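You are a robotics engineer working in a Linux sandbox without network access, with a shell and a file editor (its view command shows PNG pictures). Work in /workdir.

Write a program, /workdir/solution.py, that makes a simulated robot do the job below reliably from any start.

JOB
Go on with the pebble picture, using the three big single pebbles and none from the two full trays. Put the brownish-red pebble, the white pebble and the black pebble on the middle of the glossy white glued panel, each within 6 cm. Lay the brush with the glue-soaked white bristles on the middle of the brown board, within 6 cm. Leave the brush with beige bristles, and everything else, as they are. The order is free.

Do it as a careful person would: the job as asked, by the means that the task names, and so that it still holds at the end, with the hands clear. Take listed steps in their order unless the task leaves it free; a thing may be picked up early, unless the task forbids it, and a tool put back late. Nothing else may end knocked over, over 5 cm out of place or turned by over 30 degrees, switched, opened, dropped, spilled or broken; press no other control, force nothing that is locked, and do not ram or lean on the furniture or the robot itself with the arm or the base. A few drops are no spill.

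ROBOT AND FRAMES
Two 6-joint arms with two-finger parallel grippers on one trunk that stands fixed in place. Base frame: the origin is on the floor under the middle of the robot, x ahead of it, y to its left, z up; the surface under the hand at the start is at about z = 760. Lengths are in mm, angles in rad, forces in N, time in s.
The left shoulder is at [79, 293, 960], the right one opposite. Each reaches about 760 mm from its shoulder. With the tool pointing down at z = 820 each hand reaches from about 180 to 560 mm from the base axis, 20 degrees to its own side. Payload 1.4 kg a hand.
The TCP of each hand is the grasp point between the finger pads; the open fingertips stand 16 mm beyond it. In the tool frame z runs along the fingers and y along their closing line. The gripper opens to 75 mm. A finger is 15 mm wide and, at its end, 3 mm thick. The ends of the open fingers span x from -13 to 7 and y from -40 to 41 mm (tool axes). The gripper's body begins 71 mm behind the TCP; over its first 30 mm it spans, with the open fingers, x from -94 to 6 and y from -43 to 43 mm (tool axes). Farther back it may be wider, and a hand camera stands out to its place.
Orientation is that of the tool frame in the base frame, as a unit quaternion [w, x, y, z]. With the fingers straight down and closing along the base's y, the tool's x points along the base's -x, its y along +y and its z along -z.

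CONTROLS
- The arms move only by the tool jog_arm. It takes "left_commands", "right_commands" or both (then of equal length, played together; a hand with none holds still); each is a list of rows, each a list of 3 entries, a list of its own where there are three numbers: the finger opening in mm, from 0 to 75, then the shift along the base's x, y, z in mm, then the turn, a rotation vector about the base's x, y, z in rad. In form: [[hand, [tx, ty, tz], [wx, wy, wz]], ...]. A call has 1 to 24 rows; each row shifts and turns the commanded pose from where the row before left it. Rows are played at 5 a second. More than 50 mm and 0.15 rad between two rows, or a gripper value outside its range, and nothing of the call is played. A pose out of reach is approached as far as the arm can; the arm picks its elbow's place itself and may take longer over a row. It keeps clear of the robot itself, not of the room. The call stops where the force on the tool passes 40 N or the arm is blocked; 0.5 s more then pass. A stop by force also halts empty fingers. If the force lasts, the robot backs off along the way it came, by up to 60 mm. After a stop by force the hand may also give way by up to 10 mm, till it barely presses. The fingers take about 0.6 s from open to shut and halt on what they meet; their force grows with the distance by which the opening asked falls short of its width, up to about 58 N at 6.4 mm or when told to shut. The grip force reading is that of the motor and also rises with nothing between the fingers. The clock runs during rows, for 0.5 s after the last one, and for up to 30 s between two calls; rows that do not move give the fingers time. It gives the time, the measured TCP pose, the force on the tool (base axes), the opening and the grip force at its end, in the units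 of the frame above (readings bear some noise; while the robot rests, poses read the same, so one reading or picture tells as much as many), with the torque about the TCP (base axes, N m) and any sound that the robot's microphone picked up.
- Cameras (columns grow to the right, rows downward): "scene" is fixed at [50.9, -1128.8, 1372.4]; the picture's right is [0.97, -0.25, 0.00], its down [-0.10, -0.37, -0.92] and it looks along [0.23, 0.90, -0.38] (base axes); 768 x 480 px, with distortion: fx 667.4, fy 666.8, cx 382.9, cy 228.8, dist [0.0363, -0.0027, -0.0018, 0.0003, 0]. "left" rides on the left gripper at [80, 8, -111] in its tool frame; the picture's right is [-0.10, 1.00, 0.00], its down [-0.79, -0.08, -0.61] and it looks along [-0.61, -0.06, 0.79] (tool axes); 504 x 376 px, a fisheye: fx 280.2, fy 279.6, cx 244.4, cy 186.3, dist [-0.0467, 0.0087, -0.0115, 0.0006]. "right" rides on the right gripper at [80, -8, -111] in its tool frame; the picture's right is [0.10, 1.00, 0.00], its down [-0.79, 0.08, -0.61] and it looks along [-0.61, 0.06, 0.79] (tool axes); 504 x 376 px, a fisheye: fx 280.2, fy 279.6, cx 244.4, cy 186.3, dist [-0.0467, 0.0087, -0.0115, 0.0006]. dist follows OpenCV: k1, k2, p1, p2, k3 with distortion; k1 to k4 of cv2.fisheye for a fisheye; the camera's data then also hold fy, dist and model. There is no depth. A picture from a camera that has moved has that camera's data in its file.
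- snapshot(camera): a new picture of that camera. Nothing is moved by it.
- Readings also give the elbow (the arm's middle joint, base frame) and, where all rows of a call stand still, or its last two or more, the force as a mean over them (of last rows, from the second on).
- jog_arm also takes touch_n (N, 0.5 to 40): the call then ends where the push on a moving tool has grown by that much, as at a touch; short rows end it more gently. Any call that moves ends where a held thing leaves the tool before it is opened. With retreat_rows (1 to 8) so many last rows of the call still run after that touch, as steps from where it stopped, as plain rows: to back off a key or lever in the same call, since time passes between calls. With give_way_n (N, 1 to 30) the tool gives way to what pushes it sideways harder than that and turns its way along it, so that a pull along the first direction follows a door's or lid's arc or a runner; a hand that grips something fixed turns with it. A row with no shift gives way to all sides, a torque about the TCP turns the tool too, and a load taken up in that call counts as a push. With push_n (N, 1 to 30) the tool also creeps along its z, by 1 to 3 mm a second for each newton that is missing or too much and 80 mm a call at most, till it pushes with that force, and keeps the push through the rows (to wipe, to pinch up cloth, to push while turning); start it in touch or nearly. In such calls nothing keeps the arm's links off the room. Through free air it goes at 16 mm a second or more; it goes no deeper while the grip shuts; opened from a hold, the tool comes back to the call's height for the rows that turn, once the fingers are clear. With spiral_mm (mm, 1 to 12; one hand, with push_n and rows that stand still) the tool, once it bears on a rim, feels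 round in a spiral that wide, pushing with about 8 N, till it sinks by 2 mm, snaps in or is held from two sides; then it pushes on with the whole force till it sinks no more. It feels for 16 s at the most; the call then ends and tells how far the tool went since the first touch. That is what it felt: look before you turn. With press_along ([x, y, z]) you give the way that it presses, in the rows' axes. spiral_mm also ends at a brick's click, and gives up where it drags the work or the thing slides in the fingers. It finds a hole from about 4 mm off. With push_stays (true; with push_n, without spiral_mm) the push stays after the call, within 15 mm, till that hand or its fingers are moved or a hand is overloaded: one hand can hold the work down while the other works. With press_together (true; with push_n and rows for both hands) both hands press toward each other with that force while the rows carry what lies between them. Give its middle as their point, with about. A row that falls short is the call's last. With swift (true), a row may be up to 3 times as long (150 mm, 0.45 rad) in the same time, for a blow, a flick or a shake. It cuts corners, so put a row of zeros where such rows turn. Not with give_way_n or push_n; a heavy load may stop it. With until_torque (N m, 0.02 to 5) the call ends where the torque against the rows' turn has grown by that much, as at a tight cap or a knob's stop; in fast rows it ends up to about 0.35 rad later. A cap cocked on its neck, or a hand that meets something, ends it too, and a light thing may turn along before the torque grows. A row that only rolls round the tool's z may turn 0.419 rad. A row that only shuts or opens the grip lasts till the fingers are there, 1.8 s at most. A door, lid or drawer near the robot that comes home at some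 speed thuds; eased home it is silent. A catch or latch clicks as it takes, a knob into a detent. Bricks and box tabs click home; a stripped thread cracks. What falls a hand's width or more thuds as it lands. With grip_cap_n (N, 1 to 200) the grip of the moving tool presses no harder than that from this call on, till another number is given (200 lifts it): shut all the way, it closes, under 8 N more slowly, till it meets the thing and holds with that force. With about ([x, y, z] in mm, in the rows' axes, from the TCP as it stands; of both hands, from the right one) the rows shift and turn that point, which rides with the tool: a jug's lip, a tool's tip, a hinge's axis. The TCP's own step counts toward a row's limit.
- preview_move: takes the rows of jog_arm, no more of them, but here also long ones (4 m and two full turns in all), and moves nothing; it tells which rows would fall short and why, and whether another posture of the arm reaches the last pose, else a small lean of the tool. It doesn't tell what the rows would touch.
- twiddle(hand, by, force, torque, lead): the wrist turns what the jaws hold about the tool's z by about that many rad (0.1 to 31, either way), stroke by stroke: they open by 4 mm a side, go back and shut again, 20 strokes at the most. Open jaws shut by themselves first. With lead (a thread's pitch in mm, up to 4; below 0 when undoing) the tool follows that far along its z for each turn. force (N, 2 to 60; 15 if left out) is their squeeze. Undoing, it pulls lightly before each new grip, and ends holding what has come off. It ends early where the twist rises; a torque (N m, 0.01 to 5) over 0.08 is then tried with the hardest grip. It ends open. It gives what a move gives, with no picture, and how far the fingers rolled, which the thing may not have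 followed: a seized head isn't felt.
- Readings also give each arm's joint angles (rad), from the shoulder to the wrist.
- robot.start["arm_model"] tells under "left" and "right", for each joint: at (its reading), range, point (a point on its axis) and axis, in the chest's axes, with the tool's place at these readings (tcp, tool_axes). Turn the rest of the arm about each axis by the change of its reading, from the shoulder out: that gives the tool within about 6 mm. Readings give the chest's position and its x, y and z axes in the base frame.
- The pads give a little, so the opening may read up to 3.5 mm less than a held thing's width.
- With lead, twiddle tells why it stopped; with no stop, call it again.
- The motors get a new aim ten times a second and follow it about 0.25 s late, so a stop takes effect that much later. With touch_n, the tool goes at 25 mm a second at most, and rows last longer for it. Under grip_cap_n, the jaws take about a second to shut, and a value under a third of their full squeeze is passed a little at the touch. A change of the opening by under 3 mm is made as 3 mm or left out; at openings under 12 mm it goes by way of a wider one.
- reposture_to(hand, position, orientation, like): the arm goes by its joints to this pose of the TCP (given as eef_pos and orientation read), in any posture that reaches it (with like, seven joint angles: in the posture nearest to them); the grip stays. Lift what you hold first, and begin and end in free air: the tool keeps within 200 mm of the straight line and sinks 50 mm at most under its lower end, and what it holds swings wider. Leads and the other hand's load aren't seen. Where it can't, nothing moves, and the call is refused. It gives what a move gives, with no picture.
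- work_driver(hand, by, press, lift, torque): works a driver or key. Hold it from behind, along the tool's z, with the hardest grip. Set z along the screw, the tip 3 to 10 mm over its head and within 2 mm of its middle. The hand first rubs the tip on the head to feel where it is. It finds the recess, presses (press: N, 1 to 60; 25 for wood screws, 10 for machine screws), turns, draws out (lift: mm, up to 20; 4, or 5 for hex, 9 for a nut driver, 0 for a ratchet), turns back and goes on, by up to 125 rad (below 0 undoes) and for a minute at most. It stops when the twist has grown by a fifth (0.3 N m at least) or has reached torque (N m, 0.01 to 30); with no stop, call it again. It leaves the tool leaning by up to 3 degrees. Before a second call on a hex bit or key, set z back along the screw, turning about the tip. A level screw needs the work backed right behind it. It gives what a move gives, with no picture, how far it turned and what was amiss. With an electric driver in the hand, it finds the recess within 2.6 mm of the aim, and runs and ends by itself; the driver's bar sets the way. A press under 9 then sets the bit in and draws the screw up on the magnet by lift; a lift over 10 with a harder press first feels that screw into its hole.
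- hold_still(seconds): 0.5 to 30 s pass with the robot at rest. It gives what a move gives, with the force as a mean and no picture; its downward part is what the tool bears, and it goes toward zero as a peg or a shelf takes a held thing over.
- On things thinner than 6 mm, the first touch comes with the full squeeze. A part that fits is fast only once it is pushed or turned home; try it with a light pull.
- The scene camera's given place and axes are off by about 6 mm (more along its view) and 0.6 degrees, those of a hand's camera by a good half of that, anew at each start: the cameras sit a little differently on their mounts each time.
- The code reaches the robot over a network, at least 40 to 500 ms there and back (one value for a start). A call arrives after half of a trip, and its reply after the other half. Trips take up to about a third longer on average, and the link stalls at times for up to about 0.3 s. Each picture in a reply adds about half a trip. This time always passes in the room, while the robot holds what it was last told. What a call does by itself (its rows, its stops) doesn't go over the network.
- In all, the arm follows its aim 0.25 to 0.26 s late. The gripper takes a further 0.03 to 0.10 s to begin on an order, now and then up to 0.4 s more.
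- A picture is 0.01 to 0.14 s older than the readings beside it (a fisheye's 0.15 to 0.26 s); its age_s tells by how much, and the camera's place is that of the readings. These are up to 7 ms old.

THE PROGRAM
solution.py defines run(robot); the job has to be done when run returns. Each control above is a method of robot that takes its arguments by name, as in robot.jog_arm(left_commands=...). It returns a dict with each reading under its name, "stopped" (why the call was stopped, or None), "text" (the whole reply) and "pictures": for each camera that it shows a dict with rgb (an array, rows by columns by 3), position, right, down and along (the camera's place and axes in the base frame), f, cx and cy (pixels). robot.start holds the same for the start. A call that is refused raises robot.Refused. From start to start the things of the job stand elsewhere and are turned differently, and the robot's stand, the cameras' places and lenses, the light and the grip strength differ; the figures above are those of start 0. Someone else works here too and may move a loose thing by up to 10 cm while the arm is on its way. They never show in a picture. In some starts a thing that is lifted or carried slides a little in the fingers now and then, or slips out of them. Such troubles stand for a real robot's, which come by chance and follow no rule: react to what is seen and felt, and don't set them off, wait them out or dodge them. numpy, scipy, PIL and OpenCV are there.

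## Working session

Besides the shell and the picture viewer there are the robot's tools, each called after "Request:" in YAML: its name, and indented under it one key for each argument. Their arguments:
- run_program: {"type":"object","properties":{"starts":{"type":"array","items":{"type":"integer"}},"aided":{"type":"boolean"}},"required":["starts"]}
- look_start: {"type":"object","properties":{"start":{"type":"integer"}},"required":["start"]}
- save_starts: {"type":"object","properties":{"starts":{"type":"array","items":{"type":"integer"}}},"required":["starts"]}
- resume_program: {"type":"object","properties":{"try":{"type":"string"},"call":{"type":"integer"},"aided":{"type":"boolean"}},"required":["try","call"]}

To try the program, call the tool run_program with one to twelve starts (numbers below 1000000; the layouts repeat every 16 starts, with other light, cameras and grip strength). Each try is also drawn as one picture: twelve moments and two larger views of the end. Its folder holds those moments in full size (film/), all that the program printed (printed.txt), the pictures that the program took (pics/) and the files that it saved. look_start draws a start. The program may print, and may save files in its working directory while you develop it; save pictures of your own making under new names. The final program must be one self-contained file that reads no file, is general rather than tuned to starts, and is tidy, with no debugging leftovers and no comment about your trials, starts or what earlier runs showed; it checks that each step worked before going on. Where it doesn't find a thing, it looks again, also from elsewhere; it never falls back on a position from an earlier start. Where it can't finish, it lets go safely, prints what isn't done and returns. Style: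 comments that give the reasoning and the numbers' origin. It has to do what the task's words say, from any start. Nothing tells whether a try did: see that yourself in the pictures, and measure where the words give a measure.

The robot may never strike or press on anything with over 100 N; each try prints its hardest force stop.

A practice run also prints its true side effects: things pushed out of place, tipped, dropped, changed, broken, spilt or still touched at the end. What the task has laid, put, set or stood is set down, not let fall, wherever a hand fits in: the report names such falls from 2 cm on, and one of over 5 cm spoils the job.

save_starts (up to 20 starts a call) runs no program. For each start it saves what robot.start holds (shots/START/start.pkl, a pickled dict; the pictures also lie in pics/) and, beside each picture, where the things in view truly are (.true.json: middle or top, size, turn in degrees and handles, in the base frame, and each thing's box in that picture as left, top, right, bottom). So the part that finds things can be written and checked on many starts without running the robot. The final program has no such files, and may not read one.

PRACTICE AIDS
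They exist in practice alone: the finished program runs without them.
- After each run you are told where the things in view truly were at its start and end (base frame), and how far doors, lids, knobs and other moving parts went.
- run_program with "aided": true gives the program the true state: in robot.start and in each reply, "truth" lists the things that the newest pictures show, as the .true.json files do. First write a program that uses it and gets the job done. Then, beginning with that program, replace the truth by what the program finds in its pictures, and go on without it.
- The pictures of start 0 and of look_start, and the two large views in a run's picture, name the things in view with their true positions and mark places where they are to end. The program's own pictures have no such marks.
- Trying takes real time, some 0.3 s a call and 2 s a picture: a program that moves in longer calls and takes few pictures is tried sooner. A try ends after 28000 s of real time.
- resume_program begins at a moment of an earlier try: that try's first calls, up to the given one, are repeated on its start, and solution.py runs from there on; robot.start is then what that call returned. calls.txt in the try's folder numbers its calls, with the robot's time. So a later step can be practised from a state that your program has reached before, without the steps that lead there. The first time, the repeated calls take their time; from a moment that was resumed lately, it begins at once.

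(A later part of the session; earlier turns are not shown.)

```bash
cd /workdir; sed -n 1,480p solution.py
```

```text
"""Three loose pebbles onto the glued panel, the glue brush onto the brown board.

Each hand first photographs the bench from several poses. These pictures show where things lie
and, by their overlap, how far the hand truly is from its readings. Each thing is then looked at
again from close by, gripped just above the bench, carried low, set down by touch and checked in
a new picture. Lengths are in mm, angles in rad, forces in N, all in the base frame.
"""
from collections import Counter
from dataclasses import dataclass, replace

import cv2
import numpy as np
from scipy.spatial.transform import Rotation

# ---------------------------------------------------------------------------------------------
# The room and the robot

BENCH = 760.0                       # height of the bench, as given
PLATE_TOP = BENCH + 8               # the panel and the board are 8 thick
TIP = 16.0                          # the fingertips stand this far beyond the TCP
OPEN = 75.0
# The beam that carries both arms overhangs the bench (triangulated in the scene camera's pictures).
BEAM_FRONT, BEAM_BOTTOM, BEAM_TOP, BEAM_END = 162.0, 800.0, 860.0, 436.0

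# Link lengths, read from the arm model: each arm turns about a vertical axis at ARM_BASE, has
# three parallel pitch joints, then a side-swing joint and a roll joint that cross at the wrist.
SIDE = {"left": 1, "right": -1}
ARM_BASE = {hand: np.array([60.0, 300.0 * side, 960.0]) for hand, side in SIDE.items()}
SHOULDER_OFFSET, UPPER_ARM, FOREARM, WRIST_DROP, FOREARM_BEND = 20.0, 264.0, 252.3, 73.6, 0.243
WRIST_TO_TCP = np.array([44.0, 0.0, 167.3])     # tool axes
UP = np.array([0.0, 0.0, 1.0])
TOOL_DOWN = np.diag([-1.0, 1.0, -1.0])


def turn(vector):
    """Rotation matrix (or matrices) of rotation vectors."""
    return Rotation.from_rotvec(vector).as_matrix()


def attitude(yaw, pitch=0.0, roll=0.0):
    """Tool orientation(s). Yaw 0 has the camera on the robot's side; a positive pitch swings the
    fingers away from the camera about their closing line; roll puts one fingertip lower."""
    angles = np.stack(np.broadcast_arrays(yaw, -np.asarray(pitch), roll), -1)
    return Rotation.from_euler("ZYX", angles).as_matrix() @ TOOL_DOWN


def wrap(angle, period=2 * np.pi):
    return (angle + period / 2) % period - period / 2


def azimuth(hand, point):
    offset = np.asarray(point)[..., :2] - ARM_BASE[hand][:2]
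    return np.arctan2(offset[..., 1], offset[..., 0])


class Posture:
    """Inverse kinematics, elbow up, for one pose of the TCP or for an array of them."""

    def __init__(self, hand, position, orientation):
        base = ARM_BASE[hand]
        self.wrist = position - orientation @ WRIST_TO_TCP
        heading = azimuth(hand, self.wrist)[..., None]
        out = np.cos(heading) * [1, 0, 0] + np.sin(heading) * [0, 1, 0]
        self.pitch_axis = np.cross(UP, out)
        self.roll_axis = orientation[..., 2]

        def dot(a, b):
            return (a * b).sum(-1, keepdims=True)

        lean = np.arctan2(dot(self.roll_axis, out), -dot(self.roll_axis, UP))
        self.swing_axis = np.cos(lean) * out + np.sin(lean) * UP
        self.shoulder = base + SHOULDER_OFFSET * out
        self.knuckle = self.wrist + WRIST_DROP * (np.cos(lean) * UP - np.sin(lean) * out)
        span = self.knuckle - self.shoulder
        stretch = np.sqrt(dot(span, span))
        rise = np.arctan2(dot(span, UP), dot(span, out))

        def corner(near, far):
            return np.arccos(np.clip((near**2 + stretch**2 - far**2) / (2 * near * stretch), -1, 1))

        upper = rise + corner(UPPER_ARM, FOREARM)
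        self.elbow = self.shoulder + UPPER_ARM * (np.cos(upper) * out + np.sin(upper) * UP)
        ahead = -orientation[..., 0]
        self.stretch = stretch[..., 0]
        self.flex = (rise - corner(FOREARM, UPPER_ARM) + np.pi / 2 - FOREARM_BEND - lean)[..., 0]
        self.swing = np.arcsin(dot(self.roll_axis, self.pitch_axis))[..., 0]
        self.roll = np.arctan2(dot(np.cross(ahead, self.swing_axis), self.roll_axis),
                               dot(self.swing_axis, ahead))[..., 0]

    def reachable(self):
        """The joints' ranges (1.54, 1.54, 2.06; stretch 516) less room for the reading errors."""
        return ((self.stretch < 496) & (self.stretch > 190) & (abs(self.flex) < 1.42)
                & (abs(self.swing) < 1.3) & (abs(self.roll) < 1.92))


class Errors:
    """How one hand and its camera truly lie against their readings.

    The values are the zero offsets of the five joints after the first (which only turns the
    hand's whole map), the wrist's sag per 100 mm of lever, the height of the arm over the bench,
    and the shift and turn of the camera on its mount. SPREAD holds their expected sizes: 2 to 6
    degrees in all at the hand, mostly from the wrist; about 3.5 mm and 0.35 degrees at the camera.
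    """
    SPREAD = np.array([0.015, 0.02, 0.05, 0.035, 0.04, 0.012, 4.0] + [2.2] * 3 + [0.004] * 3)

    def __init__(self, hand, values=None):
        self.hand = hand
        self.values = np.zeros(len(self.SPREAD)) if values is None else values
        self.mount_shift, self.mount_turn = self.values[7:10], turn(self.values[10:13])
        # The TCP is read about right straight ahead of the shoulder; that anchors the map.
        home = np.array([330.0, ARM_BASE[hand][1], 850.0])
        rotation, shift = self._joint_motion(home, TOOL_DOWN)
        self.anchor = home - (rotation @ home + shift) + self.values[6] * UP

    def _joint_motion(self, position, orientation):
        arm = Posture(self.hand, position, orientation)
        offsets = self.values[:5].copy()
        offsets[2] += self.values[5] * np.cross(arm.wrist - arm.knuckle, -UP) @ arm.pitch_axis / 100
        axes = np.array([arm.pitch_axis] * 3 + [arm.swing_axis, arm.roll_axis])
        points = arm.shoulder, arm.elbow, arm.knuckle, arm.wrist, arm.wrist
        rotation, shift = np.eye(3), np.zeros(3)
        for step, point in zip(turn(axes * offsets[:, None]), points):
            shift = shift + rotation @ (point - step @ point)
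            rotation = rotation @ step
        return rotation, shift

    def true_pose(self, position, orientation):
        rotation, shift = self._joint_motion(position, orientation)
        return rotation @ position + shift + self.anchor, rotation @ orientation

    def reading_for(self, position, orientation):
        """The inverse of true_pose; the errors change slowly, so a few rounds find it."""
        p, r = np.array(position, float), orientation
        for _ in range(4):
            true_p, true_r = self.true_pose(p, r)
            p, r = p + position - true_p, orientation @ true_r.T @ r
        return p, r


def finger_corners(opening):
    """Corners of the two wedge-shaped fingers in tool axes, [2, n, 3], from the given sizes and
    their outline in the hand cameras: 3 thick at the tip, 25 at the root."""
    outline = np.array([(6, 0, TIP), (6, 3, TIP), (-4, 0, TIP), (-4, 3, TIP), (6, 25, -52),
                        (6, 25, -66), (-45, 0, -34), (-94, 0, -54), (-20, 25, -66)], float)
    outline[:, 1] += opening / 2
    return np.array([outline * [1, -1, 1], outline])


# ---------------------------------------------------------------------------------------------
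# Pictures

class View:
    """A picture of a hand's fisheye camera, with the readings under which it was taken."""

    def __init__(self, picture, mount, opening, errors):
        self.lens = picture
        self.rgb = np.ascontiguousarray(picture["rgb"][..., :3])
        self.mount, self.opening = mount, opening
        place, axes = self.read_camera(picture)
        self.read_orientation = axes @ mount[1].T
        self.read_position = place - self.read_orientation @ mount[0]
        self.correct(errors)

    @staticmethod
    def read_camera(picture):
        axes = np.array([picture["right"], picture["down"], picture["along"]], float).T
        return np.array(picture["position"], float), Rotation.from_matrix(axes).as_matrix()

    def correct(self, errors):
        self.tcp, self.tool = errors.true_pose(self.read_position, self.read_orientation)
        self.place = self.tcp + self.tool @ (self.mount[0] + errors.mount_shift)
        self.axes = self.tool @ self.mount[1] @ errors.mount_turn

    def _distortion(self, angle):
        k, squared = self.lens["dist"], angle * angle
        return 1 + squared * (k[0] + squared * (k[1] + squared * (k[2] + squared * k[3])))

    def pixels(self, points):
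        local = (points - self.place) @ self.axes
        radius = np.hypot(local[..., 0], local[..., 1]) + 1e-9
        angle = np.minimum(np.arctan2(radius, local[..., 2]), 1.3)      # 1.3: beyond the picture
        scale = (angle * self._distortion(angle) / radius)[..., None]
        lens = self.lens
        return local[..., :2] * scale * [lens["f"], lens["fy"]] + [lens["cx"], lens["cy"]]

    def rays(self, pixels):
        """Directions of pixels in the camera's own axes."""
        lens = self.lens
        offset = (pixels - [lens["cx"], lens["cy"]]) / [lens["f"], lens["fy"]]
        radius = np.linalg.norm(offset, axis=-1, keepdims=True) + 1e-9
        angle = radius
        for _ in range(8):
            angle = radius / self._distortion(angle)
        return np.concatenate([offset / radius * np.sin(angle), np.cos(angle)], -1)

    def tool_pixels(self, points):
        return self.pixels(self.tcp + np.asarray(points, float) @ self.tool.T)

    def clear_pixels(self):
        """Mask of the pixels that show neither the hand itself nor the lens's black rim."""
        height, width = self.rgb.shape[:2]
        hidden = np.zeros((height, width), np.uint8)
        palm = [(x, y, z) for x in (6, -94) for y in (-50, 50) for z in (-58, -130)] + [(-94, 0, -44)]
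        for part in (*finger_corners(self.opening), palm):
            cv2.fillConvexPoly(hidden, cv2.convexHull(self.tool_pixels(part).astype(np.int32)), 1)
        rows, columns = np.mgrid[:height, :width]
        hidden[np.hypot(columns - self.lens["cx"], rows - self.lens["cy"]) > 0.97 * self.lens["f"]] = 1
        hidden[rows > self.tool_pixels((-94, 0, -44))[1]] = 1
        return 1 - cv2.dilate(hidden, np.ones((9, 9), np.uint8))


def behind_beam(camera, points):
    """Whether the robot's beam hides these points of the bench from a camera at that place.
    A camera that stands well in front of the beam sees a little way under it."""
    hidden = False
    for edge in (BEAM_BOTTOM, BEAM_TOP):
        share = np.clip((edge - points[..., 2]) / (camera[..., 2] - points[..., 2]), 0, 1)
        crossing = points + share[..., None] * (camera - points)
        hidden = hidden | ((crossing[..., 0] < BEAM_FRONT) & (abs(crossing[..., 1]) < BEAM_END + 15))
    return hidden


SLANT = 1.9     # run over fall of a line of sight; flatter ones smear things too much to measure them


class TopView:
    """A view redrawn as a map of a level plane: rows run along x, columns along y.

    Colours are kept as logarithms, so that exposure and colour cast are mere offsets:
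    light (mean), red (red over green) and yellow (green over blue).
    """

    def __init__(self, view, area, height, step, slant=SLANT):
        x0, x1, y0, y1 = area
        self.view, self.step, self.origin, self.height = view, step, np.array([x0, y0], float), height
        x, y = np.meshgrid(np.arange(x0, x1, step), np.arange(y0, y1, step), indexing="ij")
        points = np.stack([x, y, np.full(x.shape, height)], -1)
        self.pixels = view.pixels(points).astype(np.float32)
        smooth = cv2.GaussianBlur(view.rgb.astype(np.float32), (0, 0), 0.6)
        # The offset of 8 grey levels keeps the grain of black areas from counting as colour.
        rgb = cv2.remap(smooth, self.pixels, None, cv2.INTER_LINEAR)
        log = np.log(rgb + 8)
        self.colour = log @ np.float32([[1 / 3, 1, 0], [1 / 3, -1, 1], [1 / 3, 0, -1]])
        self.seen = cv2.remap(view.clear_pixels(), self.pixels, None, cv2.INTER_NEAREST) > 0
        self.seen &= ~behind_beam(view.place, points - [4, 0, 0])
        aside, fall = np.hypot(x - view.place[0], y - view.place[1]), view.place[2] - height
        self.seen &= aside < slant * fall
        # How large it shows the bench; what is burnt out to white counts for a quarter.
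        self.quality = 100 * fall / (aside**2 + fall**2) * (1 - 0.75 * blur(rgb.max(2) > 248, 3))

    def place(self, row_column):
        return self.origin + np.asarray(row_column) * self.step

    def index(self, xy):
        return (np.asarray(xy) - self.origin) / self.step


def square(size):
    return np.ones((size, size), np.uint8)


def blur(image, sigma):
    return cv2.GaussianBlur(np.asarray(image, np.float32), (0, 0), sigma)


# ---------------------------------------------------------------------------------------------
# A hand finds its own errors

WORK_AREA = (165, 770, -520, 560)       # x and y range of the bench that the hands can reach
FINGERTIPS = np.array([(6.0, -39.4, TIP), (6.0, 39.4, TIP)])    # as seen with the hand open


def fingertip_pixels(views):
    """Where the open fingertips show: they stay dark while the bench passes behind them."""
    brightness = np.sort([v.rgb.max(2) / np.median(v.rgb[:140].max(2)) for v in views], 0)
    still = blur(brightness[-2], 0.6)
    found = []
    for u, v in views[0].tool_pixels(FINGERTIPS).round().astype(int):
        crop = cv2.resize(still[v - 18:v + 22, u - 20:u + 20], None, fx=4, fy=4, interpolation=cv2.INTER_CUBIC)
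        dark = crop < np.percentile(crop, [5, 65]).mean()
        _, labels, stats, _ = cv2.connectedComponentsWithStats(dark.astype(np.uint8))
        rows, columns = np.nonzero(labels == 1 + stats[1:, cv2.CC_STAT_AREA].argmax())
        tip = rows < rows.min() + 16
        found.append([(columns[tip].mean() + 0.5) / 4 - 0.5 + u - 20, rows.min() / 4 - 0.5 + v - 18])
    return np.array(found)


def match_patches(a, b, reach):
    """Pixel pairs [n, 2, 2] of corners that two top views share, at most reach cells apart."""
    half = 10
    border = half + reach + 1
    usable = np.zeros(a.seen.shape, np.uint8)
    usable[border:-border, border:-border] = 1
    usable &= cv2.erode((a.seen & b.seen).astype(np.uint8), square(2 * half + 3))
    first, second = blur(a.colour, 1), blur(b.colour, 1)
    corners = cv2.goodFeaturesToTrack(first[..., 0] + 2 * first[..., 1], 60, 0.003, 10, mask=usable, blockSize=9)
    pairs = []
    for column, row in [] if corners is None else corners[:, 0].astype(int):
        patch = first[row - half:row + half + 1, column - half:column + half + 1]
        if patch.std((0, 1)).max() < 0.035:         # no more than grain
            continue
        around = second[row - border + 1:row + border, column - border + 1:column + border]
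        score = cv2.matchTemplate(around, patch, cv2.TM_CCOEFF_NORMED)
        _, best, _, (j, i) = cv2.minMaxLoc(score)
        rivals = score.copy()
        rivals[max(i - 3, 0):i + 4, max(j - 3, 0):j + 4] = -1
        # A straight edge or a repeated pattern fits in several places and tells nothing.
        if best < 0.85 or rivals.max() > best - 0.04 or not (0 < i < 2 * reach and 0 < j < 2 * reach):
            continue
        di, dj = (0.5 * (s[0] - s[2]) / (s[0] - 2 * s[1] + s[2] - 1e-9)
                  for s in (score[i - 1:i + 2, j], score[i, j - 1:j + 2]))
        there = b.place([row + i + di - reach, column + j + dj - reach])
        pairs.append([a.pixels[row, column], b.view.pixels(np.append(there, b.height))])
    return np.array(pairs).reshape(-1, 2, 2)


def calibrate(hand, views):
    """Fit the errors under which all views agree about the bench and about the fingertips.
    Returns them with the number of corner pairs that then agree within 2.5 mm."""
    level = BENCH + 3.3             # most corners belong to things from 0 to 8 high
    tips = fingertip_pixels(views)
    spread = Errors.SPREAD

    def misfit(scaled, matches):
        errors = Errors(hand, scaled * spread)
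        for view in views:
            view.correct(errors)
        gaps = []
        for pair, rays in matches:
            slopes = [r @ v.axes.T for v, r in zip(pair, rays)]
            slopes = [s[:, :2] / s[:, 2:] for s in slopes]
            spots = [v.place[:2] + s * (level - v.place[2]) for v, s in zip(pair, slopes)]
            # A corner's unknown height (4 mm) shifts it along the parallax, not across it.
            parallax = slopes[0] - slopes[1]
            size = np.linalg.norm(parallax, axis=1) + 1e-9
            (gx, gy), (px, py) = (spots[0] - spots[1]).T, parallax.T / size
            gaps.append(np.c_[(gx * px + gy * py) / np.hypot(1, 4 * size), gx * py - gy * px])
        return np.concatenate(gaps + [views[0].tool_pixels(FINGERTIPS) - tips])

    scaled = np.zeros(len(spread))
    gaps = misfit(scaled, [])
    for reach in (26, 8, 5):        # cells of 1.5 mm; at first the maps differ by up to 4 cm
        tops = [TopView(view, WORK_AREA, level, 1.5, slant=1.5) for view in views]
        matches = []
        for n, a in enumerate(tops):
            for b in tops[:n]:
                pairs = match_patches(a, b, reach)
                matches.append(((a.view, b.view), (a.view.rays(pairs[:, 0]), b.view.rays(pairs[:, 1]))))
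        for tolerance in (8, 4, 2, 1.5, 1.5):       # Gauss-Newton, ever stricter with outliers
            gaps = misfit(scaled, matches)
            weight = 0.4 / np.sqrt(1 + (gaps**2).sum(1) / tolerance**2)
            weight[-2:] = 1.5       # the fingertips are found to better than a pixel
            weight = np.repeat(weight, 2)
            slope = np.stack([(misfit(scaled + 1e-3 * unit, matches) - gaps).ravel() * 1e3
                              for unit in np.eye(len(spread))], 1)
            scaled = scaled - np.linalg.lstsq(np.r_[slope * weight[:, None], np.eye(len(spread))],
                                              np.r_[gaps.ravel() * weight, scaled], rcond=None)[0]
        gaps = misfit(scaled, matches)
    return Errors(hand, scaled * spread), int((np.linalg.norm(gaps[:-2], axis=1) < 2.5).sum())



# ---------------------------------------------------------------------------------------------
# Finding things. Points of the bench are complex numbers here, x + iy, so a turn is a product.

# Ranges of (light, red, yellow) against the bench's own colour: each material's own values,
# widened by the difference between sunlight and shade (about 0.5, 0.1, 0.1).
COLOURS = {
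    "brownish-red": ((-1.7, 0.36, 0.05), (-0.1, 0.78, 0.45)),
    "black": ((-3.0, -0.02, -0.08), (-0.6, 0.32, 0.2)),
    "stone white": ((-0.7, 0.07, -0.02), (0.7, 0.33, 0.2)),
    "metal": ((-1.8, 0.04, -0.05), (0.9, 0.30, 0.2)),           # dark where it mirrors the robot
    "glue white": ((-0.6, 0.05, -0.08), (0.9, 0.30, 0.15)),     # beige bristles: yellow 0.25 to 0.3
    "wood": ((-1.2, 0.18, 0.24), (0.4, 0.48, 0.62)),
    "brown": ((-1.9, 0.55, 0.45), (-0.2, 1.6, 2.6)),
}
# Mixes of the colours in which outlines are sought, each with its blur in cells. Yellow less red
# is blind to shadows and gleams, and sets the white pebble off from the white panel by 0.05.
# The panel in turn is yellower by 0.02 than the white paper under it.
ALL_COLOURS = (((1, 0, 0), 0.8), ((0, 2, 0), 0.8), ((0, 0, 2), 0.8))
MOSTLY_TINT = (((0, -7, 7), 1.5), ((0.4, 0, 0), 0.8), ((0, 1.7, 1.7), 0.8))
MOSTLY_YELLOW = (((0, 0, 10), 2), ((0.8, 0, 0), 0.8))


def grid(x0, x1, y0, y1, step):
    return np.add.outer(np.arange(x0, x1 + 1e-6, step), 1j * np.arange(y0, y1 + 1e-6, step)).ravel()


def ellipse(length, width, count=32):
    angle = np.linspace(0, 2 * np.pi, count, endpoint=False)
    return length / 2 * np.cos(angle) + 0.5j * width * np.sin(angle)


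def rectangle(length, width):
    return np.array([1, -1, -1, 1]) * length / 2 + 0.5j * width * np.array([1, 1, -1, -1])


@dataclass(eq=False)
class Shape:
    """What a thing looks like from above, about its middle, with its length along x."""
    name: str
    corners: np.ndarray
    height: float               # of its outline over what it lies on
    parts: list                 # (look, points, share of them that must have it); the first is the main one
    step: float = 1.25          # mm to a cell of the maps in which it is sought
    faint: float = 0.01         # the slope of colour per mm from which an edge counts
    period: float = np.pi       # the turn after which it looks the same
    mix: tuple = ALL_COLOURS
    sure: float = 0.64          # the score that proves it: over a look-alike's 0.6, under its own 0.7
    edgewise: tuple = ()        # its corners when a fall has left it on its narrow side

    def __post_init__(self):
        self.radius = abs(self.corners).max()
        ring = np.append(self.corners, self.corners[0])
        arc = np.r_[0, np.cumsum(abs(np.diff(ring)))]
        count = int(np.clip(arc[-1] / 3, 32, 100))
        stops = (np.arange(count) + 0.5) * arc[-1] / count
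        self.outline = np.interp(stops, arc, ring)
        along = np.interp(stops + 0.3, arc, ring) - self.outline
        self.normals = 1j * along / abs(along)


def mirrored(side):
    return np.r_[side, np.conj(side[::-1])]


def pebble(colour, name, length, width, height, mix=ALL_COLOURS):
    """A single pebble has plain ground around it; one in a full tray has not."""
    return Shape(name, ellipse(length, width), height / 2,
                 [(colour, np.r_[0, ellipse(8, 6, 4), ellipse(18, 13, 8)], 0.85),
                  ("plain", np.concatenate([ellipse(size, size, 12) for size in (52, 66, 80)]), 0.65)],
                 mix=mix, edgewise=(ellipse(length, height + 3),))


def brush(name, *bristles):
    """On its edge the handle is 8 wide from straight above, and about 12 when seen at a slant."""
    flat_side = [-82 + 2j, -79 + 5.5j, -72 + 8j, -50 + 8.5j, -5 + 6.7j, 10 + 7.2j, 22 + 10j,
                 56 + 10.5j, 78 + 13j, 82 + 11j]
    narrow_side = np.array([-82 + 3.5j, 30 + 4j, 56 + 5j, 72 + 6j, 82 + 2.5j])
    return Shape(name, mirrored(flat_side), 6,
                 [("wood", grid(-74, 30, -2, 2, 4), 0.9), ("metal", grid(41, 53, -4, 4, 4), 0.7), *bristles],
                 period=2 * np.pi, edgewise=(mirrored(narrow_side), mirrored(narrow_side + 2j)))


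# The things' own sizes: length, width and height.
RED = pebble("brownish-red", "brownish-red pebble", 32, 25, 17)
WHITE = pebble("stone white", "white pebble", 30, 24, 15, MOSTLY_TINT)
BLACK = pebble("black", "black pebble", 31, 23, 12)
PEBBLES = (RED, WHITE, BLACK)
ANY_BRUSH = brush("brush")
BRUSH = brush("glue brush", ("glue white", grid(62, 77, -4, 4, 4), 0.9))
# The streaks of its glue tell the panel from the white paper under it and from a bare panel.
# The fingers and what has been laid there hide up to a third of either plate.
PANEL = Shape("glued panel", rectangle(190, 150), 7,
              [("glue white", grid(-80, 80, -60, 60, 20), 0.72), ("streaky", grid(-84, 84, -63, 63, 14), 0.7)],
              step=1.75, faint=0.005, mix=MOSTLY_YELLOW, sure=0.68)
BOARD = Shape("brown board", rectangle(190, 170), 7, [("brown", grid(-88, 88, -78, 80, 19.5), 0.68)], step=1.75)


@dataclass
class Found:
    shape: Shape
    spot: complex
    yaw: float
    score: float
    ground: float = BENCH       # height of what it lies on
    on_edge: bool = False

    @property
    def top(self):
        return self.ground + self.shape.height + (1 if self.shape in (PANEL, BOARD) else self.shape.height)

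    def points(self, own):
        return self.spot + own * np.exp(1j * self.yaw)

    def own(self, points):
        return (points - self.spot) * np.exp(-1j * self.yaw)

    def covers(self, spot, margin=0):
        """Whether a spot lies within the thing's bounding rectangle, widened by margin."""
```

Request:
run_program:
  starts: [5008,5009,5010,5011,5012,5013,5014,5015]

```text
start 5008: the program ran to its end; ended at 355 s after 289 calls; force stops 0; side effects: none; picture: runs/044_start5008/film.png
truly, at the start (base frame, mm): large veined round pebble middle [320.0, -117.0, 768.0], turned -68.0 degrees; glued panel top [521.0, -152.0, 768.0], turned 137.0 degrees; large chipped pebble middle [227.0, 85.0, 767.0], turned -111.0 degrees; large veined round pebble middle [240.0, -167.0, 766.0], turned 148.0 degrees; glue brush middle [299.0, 225.0, 764.0], turned 142.0 degrees; brown board top [488.0, 144.0, 768.0], turned 8.0 degrees; painted board middle [489.0, 139.0, 764.0], turned 8.0 degrees; paint brush middle [385.0, 399.0, 764.0], turned 88.0 degrees; bare panel middle [515.0, 350.0, 764.0], turned -88.0 degrees; glued panel middle [523.0, -154.0, 764.0], turned 137.0 degrees; lid middle [680.0, 310.0, 806.0], turned -90.0 degrees; unpainted slat middle [480.0, 500.0, 764.0], turned -89.0 degrees; paper sheet middle [550.0, -100.0, 760.0], its own corners [[402.0, 5.0, 760.0], [401.0, -205.0, 761.0], [698.0, -205.0, 761.0], [699.0, 5.0, 760.0]], 100% lying open; red paint pot middle [680.0, 310.0, 784.0], turned -90.0 degrees; small long pebble middle [400.0, -378.0, 766.0], turned -166.0 degrees; veined round pebble middle [391.0, -390.0, 767.0], turned 66.0 degrees
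truly, at the end (base frame, mm): large veined round pebble middle [530.0, -124.0, 777.0], turned -165.0 degrees; glued panel top [521.0, -152.0, 768.0], turned 137.0 degrees; large chipped pebble middle [545.0, -169.0, 776.0], turned -111.0 degrees; large veined round pebble middle [495.0, -161.0, 774.0], turned -146.0 degrees; glue brush middle [494.0, 144.0, 772.0], turned 174.0 degrees; brown board top [488.0, 144.0, 768.0], turned 8.0 degrees; paint brush middle [385.0, 399.0, 764.0], turned 88.0 degrees; veined round pebble middle [391.0, -390.0, 767.0], turned 66.0 degrees; small veined round pebble middle [389.0, -414.0, 766.0], turned -67.0 degrees; round pebble middle [400.0, -406.0, 769.0], turned -29.0 degrees; speckled round pebble middle [399.0, -423.0, 767.0], turned -142.0 degrees; small chipped pebble middle [390.0, -445.0, 766.0], turned -116.0 degrees; small long pebble middle [400.0, -378.0, 766.0], turned -166.0 degrees; chipped pebble middle [406.0, -390.0, 768.0], turned 111.0 degrees; small veined round pebble middle [399.0, -437.0, 767.0], turned -80.0 degrees; speckled round pebble middle [400.0, -455.0, 767.0], turned 147.0 degrees

start 5009: the program ran to its end; ended at 389 s after 293 calls; force stops 0; side effects: none; picture: runs/044_start5009/film.png
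truly, at the start (base frame, mm): large veined round pebble middle [360.0, -96.0, 768.0], turned -125.0 degrees; glued panel top [571.0, -136.0, 768.0], turned -28.0 degrees; large chipped pebble middle [341.0, 18.0, 767.0], turned 102.0 degrees; large veined round pebble middle [244.0, -175.0, 766.0], turned -154.0 degrees; glue brush middle [295.0, 247.0, 764.0], turned 87.0 degrees; brown board top [536.0, 138.0, 768.0], turned -103.0 degrees; painted board middle [531.0, 139.0, 764.0], turned -103.0 degrees; paper sheet middle [550.0, -100.0, 760.0], its own corners [[402.0, 5.0, 760.0], [401.0, -205.0, 761.0], [698.0, -205.0, 761.0], [699.0, 5.0, 760.0]], 100% lying open; glued panel middle [568.0, -135.0, 764.0], turned -28.0 degrees; small long pebble middle [400.0, -378.0, 766.0], turned -166.0 degrees; paint brush middle [385.0, 399.0, 764.0], turned 88.0 degrees; small veined angular pebble middle [415.0, -380.0, 767.0], turned 22.0 degrees; veined round pebble middle [391.0, -390.0, 767.0], turned 66.0 degrees; chipped pebble middle [406.0, -390.0, 768.0], turned 111.0 degrees; large angular pebble middle [429.0, -391.0, 771.0], turned -136.0 degrees; long pebble middle [452.0, -380.0, 767.0], turned 14.0 degrees
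truly, at the end (base frame, mm): large veined round pebble middle [579.0, -109.0, 777.0], turned -173.0 degrees; glued panel top [571.0, -136.0, 768.0], turned -28.0 degrees; large chipped pebble middle [595.0, -153.0, 776.0], turned 55.0 degrees; large veined round pebble middle [546.0, -143.0, 774.0], turned -165.0 degrees; glue brush middle [534.0, 136.0, 772.0], turned -125.0 degrees; brown board top [536.0, 138.0, 768.0], turned -103.0 degrees; veined round pebble middle [391.0, -390.0, 767.0], turned 66.0 degrees; round pebble middle [400.0, -406.0, 769.0], turned -29.0 degrees; paint brush middle [385.0, 399.0, 764.0], turned 88.0 degrees; speckled round pebble middle [399.0, -423.0, 767.0], turned -142.0 degrees; small long pebble middle [400.0, -378.0, 766.0], turned -166.0 degrees; chipped pebble middle [406.0, -390.0, 768.0], turned 111.0 degrees; small veined round pebble middle [399.0, -437.0, 767.0], turned -80.0 degrees; speckled round pebble middle [400.0, -455.0, 767.0], turned 147.0 degrees; small veined angular pebble middle [415.0, -380.0, 767.0], turned 22.0 degrees; speckled long pebble middle [412.0, -429.0, 766.0], turned 34.0 degrees

start 5010: the program ran to its end; ended at 497 s after 309 calls; force stops 0; side effects: none; picture: runs/044_start5010/film.png
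truly, at the start (base frame, mm): large veined round pebble middle [250.0, -9.0, 768.0], turned -140.0 degrees; glued panel top [482.0, -98.0, 768.0], turned 135.0 degrees; large chipped pebble middle [305.0, 12.0, 767.0], turned -134.0 degrees; large veined round pebble middle [182.0, -146.0, 766.0], turned 53.0 degrees; glue brush middle [241.0, 160.0, 764.0], turned -110.0 degrees; brown board top [559.0, 167.0, 768.0], turned -101.0 degrees; glued panel middle [484.0, -100.0, 764.0], turned 135.0 degrees; veined round pebble middle [391.0, -340.0, 767.0], turned 66.0 degrees; chipped pebble middle [406.0, -340.0, 768.0], turned 111.0 degrees; large angular pebble middle [429.0, -341.0, 771.0], turned -136.0 degrees; long pebble middle [452.0, -330.0, 767.0], turned 14.0 degrees; round pebble middle [400.0, -356.0, 769.0], turned -29.0 degrees; angular pebble middle [447.0, -350.0, 768.0], turned 112.0 degrees; small veined round pebble middle [389.0, -364.0, 766.0], turned -67.0 degrees; speckled chipped pebble middle [463.0, -343.0, 768.0], turned 171.0 degrees; veined angular pebble middle [418.0, -364.0, 767.0], turned 40.0 degrees
truly, at the end (base frame, mm): large veined round pebble middle [484.0, -68.0, 777.0], turned -167.0 degrees; glued panel top [482.0, -98.0, 768.0], turned 135.0 degrees; large chipped pebble middle [506.0, -113.0, 776.0], turned 140.0 degrees; large veined round pebble middle [455.0, -107.0, 774.0], turned 49.0 degrees; glue brush middle [539.0, 169.0, 772.0], turned -15.0 degrees; brown board top [559.0, 167.0, 768.0], turned -101.0 degrees; small chipped pebble middle [390.0, -395.0, 766.0], turned -116.0 degrees; round pebble middle [395.0, -424.0, 770.0], turned 125.0 degrees; speckled round pebble middle [400.0, -405.0, 767.0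], turned 147.0 degrees; small veined round pebble middle [399.0, -387.0, 767.0], turned -80.0 degrees; speckled round pebble middle [399.0, -373.0, 767.0], turned -142.0 degrees; speckled round pebble middle [397.0, -446.0, 768.0], turned -159.0 degrees; round pebble middle [400.0, -356.0, 769.0], turned -29.0 degrees; paint brush middle [385.0, 449.0, 764.0], turned 88.0 degrees; speckled round pebble middle [415.0, -394.0, 770.0], turned -163.0 degrees; round pebble middle [415.0, -415.0, 768.0], turned -149.0 degrees

start 5011: the program ran to its end; ended at 486 s after 302 calls; force stops 0; side effects: none; picture: runs/044_start5011/film.png
truly, at the start (base frame, mm): large veined round pebble middle [313.0, -28.0, 768.0], turned -154.0 degrees; glued panel top [495.0, -122.0, 768.0], turned -36.0 degrees; large chipped pebble middle [356.0, 56.0, 767.0], turned -1.0 degrees; large veined round pebble middle [226.0, -119.0, 766.0], turned 99.0 degrees; glue brush middle [291.0, 308.0, 764.0], turned 93.0 degrees; brown board top [493.0, 148.0, 768.0], turned 96.0 degrees; glued panel middle [493.0, -120.0, 764.0], turned -36.0 degrees; painted board middle [498.0, 149.0, 764.0], turned 96.0 degrees; small long pebble middle [400.0, -328.0, 766.0], turned -166.0 degrees; paper sheet middle [550.0, -50.0, 760.0], its own corners [[402.0, 55.0, 760.0], [402.0, -155.0, 760.0], [699.0, -155.0, 761.0], [699.0, 55.0, 760.0]], 100% lying open; small veined angular pebble middle [415.0, -330.0, 767.0], turned 22.0 degrees; veined round pebble middle [391.0, -340.0, 767.0], turned 66.0 degrees; chipped pebble middle [406.0, -340.0, 768.0], turned 111.0 degrees; large angular pebble middle [429.0, -341.0, 771.0], turned -136.0 degrees; long pebble middle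 [452.0, -330.0, 767.0], turned 14.0 degrees; round pebble middle [400.0, -356.0, 769.0], turned -29.0 degrees
truly, at the end (base frame, mm): large veined round pebble middle [503.0, -91.0, 777.0], turned -177.0 degrees; glued panel top [495.0, -122.0, 768.0], turned -36.0 degrees; large chipped pebble middle [513.0, -134.0, 776.0], turned 92.0 degrees; large veined round pebble middle [466.0, -131.0, 774.0], turned 176.0 degrees; glue brush middle [497.0, 151.0, 772.0], turned -125.0 degrees; brown board top [493.0, 148.0, 768.0], turned 96.0 degrees; small chipped pebble middle [390.0, -395.0, 766.0], turned -116.0 degrees; round pebble middle [395.0, -424.0, 770.0], turned 125.0 degrees; paint brush middle [385.0, 449.0, 764.0], turned 88.0 degrees; small veined round pebble middle [390.0, -364.0, 766.0], turned -67.0 degrees; speckled round pebble middle [400.0, -405.0, 767.0], turned 147.0 degrees; small veined round pebble middle [399.0, -387.0, 767.0], turned -80.0 degrees; speckled round pebble middle [400.0, -373.0, 767.0], turned -142.0 degrees; speckled round pebble middle [397.0, -446.0, 768.0], turned -159.0 degrees; round pebble middle [400.0, -356.0, 769.0], turned -29.0 degrees; small veined angular pebble middle [389.0, -461.0, 767.0], turned 70.0 degrees

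start 5012: the program ran to its end; ended at 482 s after 292 calls; force stops 0; side effects: none; picture: runs/044_start5012/film.png
truly, at the start (base frame, mm): large veined round pebble middle [281.0, -29.0, 768.0], turned 102.0 degrees; glued panel top [602.0, -125.0, 768.0], turned -95.0 degrees; large chipped pebble middle [372.0, -37.0, 767.0], turned 102.0 degrees; large veined round pebble middle [252.0, -158.0, 766.0], turned -155.0 degrees; glue brush middle [409.0, 162.0, 764.0], turned 57.0 degrees; brown board top [627.0, 127.0, 768.0], turned 114.0 degrees; small long pebble middle [450.0, -378.0, 766.0], turned -166.0 degrees; veined round pebble middle [441.0, -390.0, 767.0], turned 66.0 degrees; small veined angular pebble middle [465.0, -380.0, 767.0], turned 22.0 degrees; chipped pebble middle [456.0, -390.0, 768.0], turned 111.0 degrees; round pebble middle [450.0, -406.0, 769.0], turned -29.0 degrees; large angular pebble middle [479.0, -391.0, 771.0], turned -136.0 degrees; small veined round pebble middle [439.0, -414.0, 766.0], turned -67.0 degrees; long pebble middle [502.0, -380.0, 767.0], turned 14.0 degrees; veined angular pebble middle [468.0, -414.0, 767.0], turned 40.0 degrees; speckled round pebble middle [449.0, -423.0, 767.0], turned -142.0 degrees
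truly, at the end (base frame, mm): large veined round pebble middle [614.0, -95.0, 777.0], turned 19.0 degrees; glued panel top [602.0, -125.0, 768.0], turned -95.0 degrees; large chipped pebble middle [631.0, -142.0, 776.0], turned 28.0 degrees; large veined round pebble middle [577.0, -132.0, 774.0], turned -164.0 degrees; glue brush middle [625.0, 125.0, 772.0], turned -17.0 degrees; brown board top [627.0, 127.0, 768.0], turned 114.0 degrees; paint brush middle [435.0, 399.0, 764.0], turned 88.0 degrees; small veined round pebble middle [439.0, -414.0, 766.0], turned -67.0 degrees; veined round pebble middle [441.0, -390.0, 767.0], turned 66.0 degrees; round pebble middle [450.0, -406.0, 769.0], turned -29.0 degrees; small chipped pebble middle [440.0, -445.0, 766.0], turned -116.0 degrees; speckled round pebble middle [449.0, -423.0, 767.0], turned -142.0 degrees; small long pebble middle [450.0, -378.0, 766.0], turned -166.0 degrees; small veined round pebble middle [449.0, -437.0, 767.0], turned -80.0 degrees; chipped pebble middle [456.0, -390.0, 768.0], turned 111.0 degrees; speckled round pebble middle [450.0, -455.0, 767.0], turned 147.0 degrees

start 5013: the program ran to its end; ended at 372 s after 290 calls; force stops 0; side effects: none; picture: runs/044_start5013/film.png
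truly, at the start (base frame, mm): large veined round pebble middle [356.0, 7.0, 768.0], turned 126.0 degrees; glued panel top [555.0, -51.0, 768.0], turned 162.0 degrees; large chipped pebble middle [256.0, 72.0, 767.0], turned -47.0 degrees; large veined round pebble middle [391.0, -227.0, 766.0], turned 177.0 degrees; glue brush middle [278.0, 209.0, 764.0], turned 5.0 degrees; brown board top [537.0, 237.0, 768.0], turned 168.0 degrees; painted board middle [538.0, 242.0, 764.0], turned 168.0 degrees; glued panel middle [558.0, -52.0, 764.0], turned 162.0 degrees; paper sheet middle [600.0, 0.0, 760.0], its own corners [[452.0, 105.0, 760.0], [451.0, -105.0, 761.0], [748.0, -105.0, 761.0], [749.0, 105.0, 760.0]], 100% lying open; chipped pebble middle [456.0, -290.0, 768.0], turned 111.0 degrees; round pebble middle [450.0, -306.0, 769.0], turned -29.0 degrees; large angular pebble middle [479.0, -291.0, 771.0], turned -136.0 degrees; speckled round pebble middle [450.0, -323.0, 767.0], turned -142.0 degrees; veined angular pebble middle [469.0, -314.0, 767.0], turned 40.0 degrees; small veined round pebble middle [449.0, -337.0, 767.0], turned -80.0 degrees; speckled long pebble middle [462.0, -329.0, 766.0], turned 34.0 degrees
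truly, at the end (base frame, mm): large veined round pebble middle [553.0, -18.0, 777.0], turned 24.0 degrees; glued panel top [555.0, -51.0, 768.0], turned 162.0 degrees; large chipped pebble middle [585.0, -68.0, 776.0], turned 14.0 degrees; large veined round pebble middle [526.0, -67.0, 774.0], turned -149.0 degrees; glue brush middle [536.0, 240.0, 772.0], turned -98.0 degrees; brown board top [537.0, 237.0, 768.0], turned 168.0 degrees; large long pebble middle [442.0, -431.0, 768.0], turned 97.0 degrees; round pebble middle [445.0, -374.0, 770.0], turned 125.0 degrees; speckled round pebble middle [447.0, -396.0, 768.0], turned -159.0 degrees; large long pebble middle [445.0, -458.0, 768.0], turned -49.0 degrees; large angular pebble middle [457.0, -417.0, 770.0], turned 99.0 degrees; round pebble middle [456.0, -449.0, 767.0], turned -37.0 degrees; speckled round pebble middle [450.0, -323.0, 767.0], turned -142.0 degrees; round pebble middle [468.0, -397.0, 768.0], turned -108.0 degrees; round pebble middle [465.0, -365.0, 768.0], turned -149.0 degrees; speckled round pebble middle [465.0, -344.0, 770.0], turned -163.0 degrees

start 5014: the program ran to its end; ended at 404 s after 297 calls; force stops 0; side effects: none; picture: runs/044_start5014/film.png
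truly, at the start (base frame, mm): large veined round pebble middle [285.0, -106.0, 768.0], turned 109.0 degrees; glued panel top [600.0, -87.0, 768.0], turned 39.0 degrees; large chipped pebble middle [229.0, 115.0, 767.0], turned -175.0 degrees; large veined round pebble middle [263.0, -201.0, 766.0], turned -154.0 degrees; glue brush middle [278.0, 260.0, 764.0], turned 159.0 degrees; brown board top [606.0, 191.0, 768.0], turned -75.0 degrees; painted board middle [601.0, 190.0, 764.0], turned -75.0 degrees; veined round pebble middle [391.0, -340.0, 767.0], turned 66.0 degrees; paper sheet middle [550.0, -50.0, 760.0], its own corners [[402.0, 55.0, 760.0], [401.0, -155.0, 761.0], [698.0, -155.0, 760.0], [699.0, 55.0, 760.0]], 100% lying open; chipped pebble middle [406.0, -340.0, 768.0], turned 111.0 degrees; bare panel middle [515.0, 400.0, 764.0], turned -88.0 degrees; large angular pebble middle [429.0, -341.0, 771.0], turned -136.0 degrees; round pebble middle [400.0, -356.0, 769.0], turned -29.0 degrees; paint brush middle [385.0, 449.0, 764.0], turned 88.0 degrees; veined angular pebble middle [418.0, -364.0, 767.0], turned 40.0 degrees; speckled round pebble middle [399.0, -373.0, 767.0], turned -142.0 degrees
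truly, at the end (base frame, mm): large veined round pebble middle [604.0, -59.0, 777.0], turned 22.0 degrees; glued panel top [600.0, -87.0, 768.0], turned 39.0 degrees; large chipped pebble middle [623.0, -109.0, 776.0], turned -162.0 degrees; large veined round pebble middle [569.0, -99.0, 774.0], turned -164.0 degrees; glue brush middle [592.0, 176.0, 772.0], turned 62.0 degrees; brown board top [606.0, 191.0, 768.0], turned -75.0 degrees; round pebble middle [395.0, -424.0, 770.0], turned 125.0 degrees; speckled round pebble middle [400.0, -405.0, 767.0], turned 147.0 degrees; small veined round pebble middle [399.0, -387.0, 767.0], turned -80.0 degrees; speckled round pebble middle [399.0, -373.0, 767.0], turned -142.0 degrees; paint brush middle [385.0, 449.0, 764.0], turned 88.0 degrees; speckled round pebble middle [397.0, -446.0, 768.0], turned -159.0 degrees; round pebble middle [400.0, -356.0, 769.0], turned -29.0 degrees; veined round pebble middle [391.0, -340.0, 767.0], turned 66.0 degrees; speckled round pebble middle [415.0, -394.0, 770.0], turned -163.0 degrees; round pebble middle [415.0, -415.0, 768.0], turned -149.0 degrees

start 5015: the program ran to its end; ended at 486 s after 290 calls; force stops 0; side effects: none; picture: runs/044_start5015/film.png
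truly, at the start (base frame, mm): large veined round pebble middle [295.0, 3.0, 768.0], turned 138.0 degrees; glued panel top [562.0, -23.0, 768.0], turned -79.0 degrees; large chipped pebble middle [249.0, 117.0, 767.0], turned -59.0 degrees; large veined round pebble middle [273.0, -54.0, 766.0], turned 81.0 degrees; glue brush middle [323.0, 278.0, 764.0], turned -130.0 degrees; brown board top [547.0, 213.0, 768.0], turned -92.0 degrees; painted board middle [542.0, 213.0, 764.0], turned -92.0 degrees; small long pebble middle [400.0, -278.0, 766.0], turned -166.0 degrees; veined round pebble middle [391.0, -290.0, 767.0], turned 66.0 degrees; small veined angular pebble middle [415.0, -280.0, 767.0], turned 22.0 degrees; chipped pebble middle [406.0, -290.0, 768.0], turned 111.0 degrees; paper sheet middle [550.0, 0.0, 760.0], its own corners [[402.0, 105.0, 760.0], [401.0, -105.0, 761.0], [698.0, -105.0, 761.0], [699.0, 105.0, 760.0]], 100% lying open; glued panel middle [561.0, -20.0, 764.0], turned -79.0 degrees; paint brush middle [385.0, 499.0, 764.0], turned 88.0 degrees; round pebble middle [400.0, -306.0, 769.0], turned -29.0 degrees; large angular pebble middle [429.0, -291.0, 771.0], turned -136.0 degrees
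truly, at the end (base frame, mm): large veined round pebble middle [560.0, 9.0, 777.0], turned 26.0 degrees; glued panel top [562.0, -23.0, 768.0], turned -79.0 degrees; large chipped pebble middle [563.0, -61.0, 776.0], turned -18.0 degrees; large veined round pebble middle [589.0, -16.0, 774.0], turned 152.0 degrees; glue brush middle [549.0, 220.0, 772.0], turned -117.0 degrees; brown board top [547.0, 213.0, 768.0], turned -92.0 degrees; round pebble middle [395.0, -374.0, 770.0], turned 125.0 degrees; speckled round pebble middle [397.0, -396.0, 768.0], turned -159.0 degrees; large long pebble middle [392.0, -431.0, 768.0], turned 97.0 degrees; small chipped pebble middle [390.0, -345.0, 766.0], turned -116.0 degrees; large angular pebble middle [407.0, -417.0, 770.0], turned 99.0 degrees; speckled round pebble middle [400.0, -355.0, 767.0], turned 147.0 degrees; large long pebble middle [395.0, -458.0, 768.0], turned -49.0 degrees; long pebble middle [413.0, -383.0, 767.0], turned -131.0 degrees; small veined round pebble middle [399.0, -337.0, 767.0], turned -80.0 degrees; round pebble middle [418.0, -397.0, 768.0], turned -108.0 degrees
```

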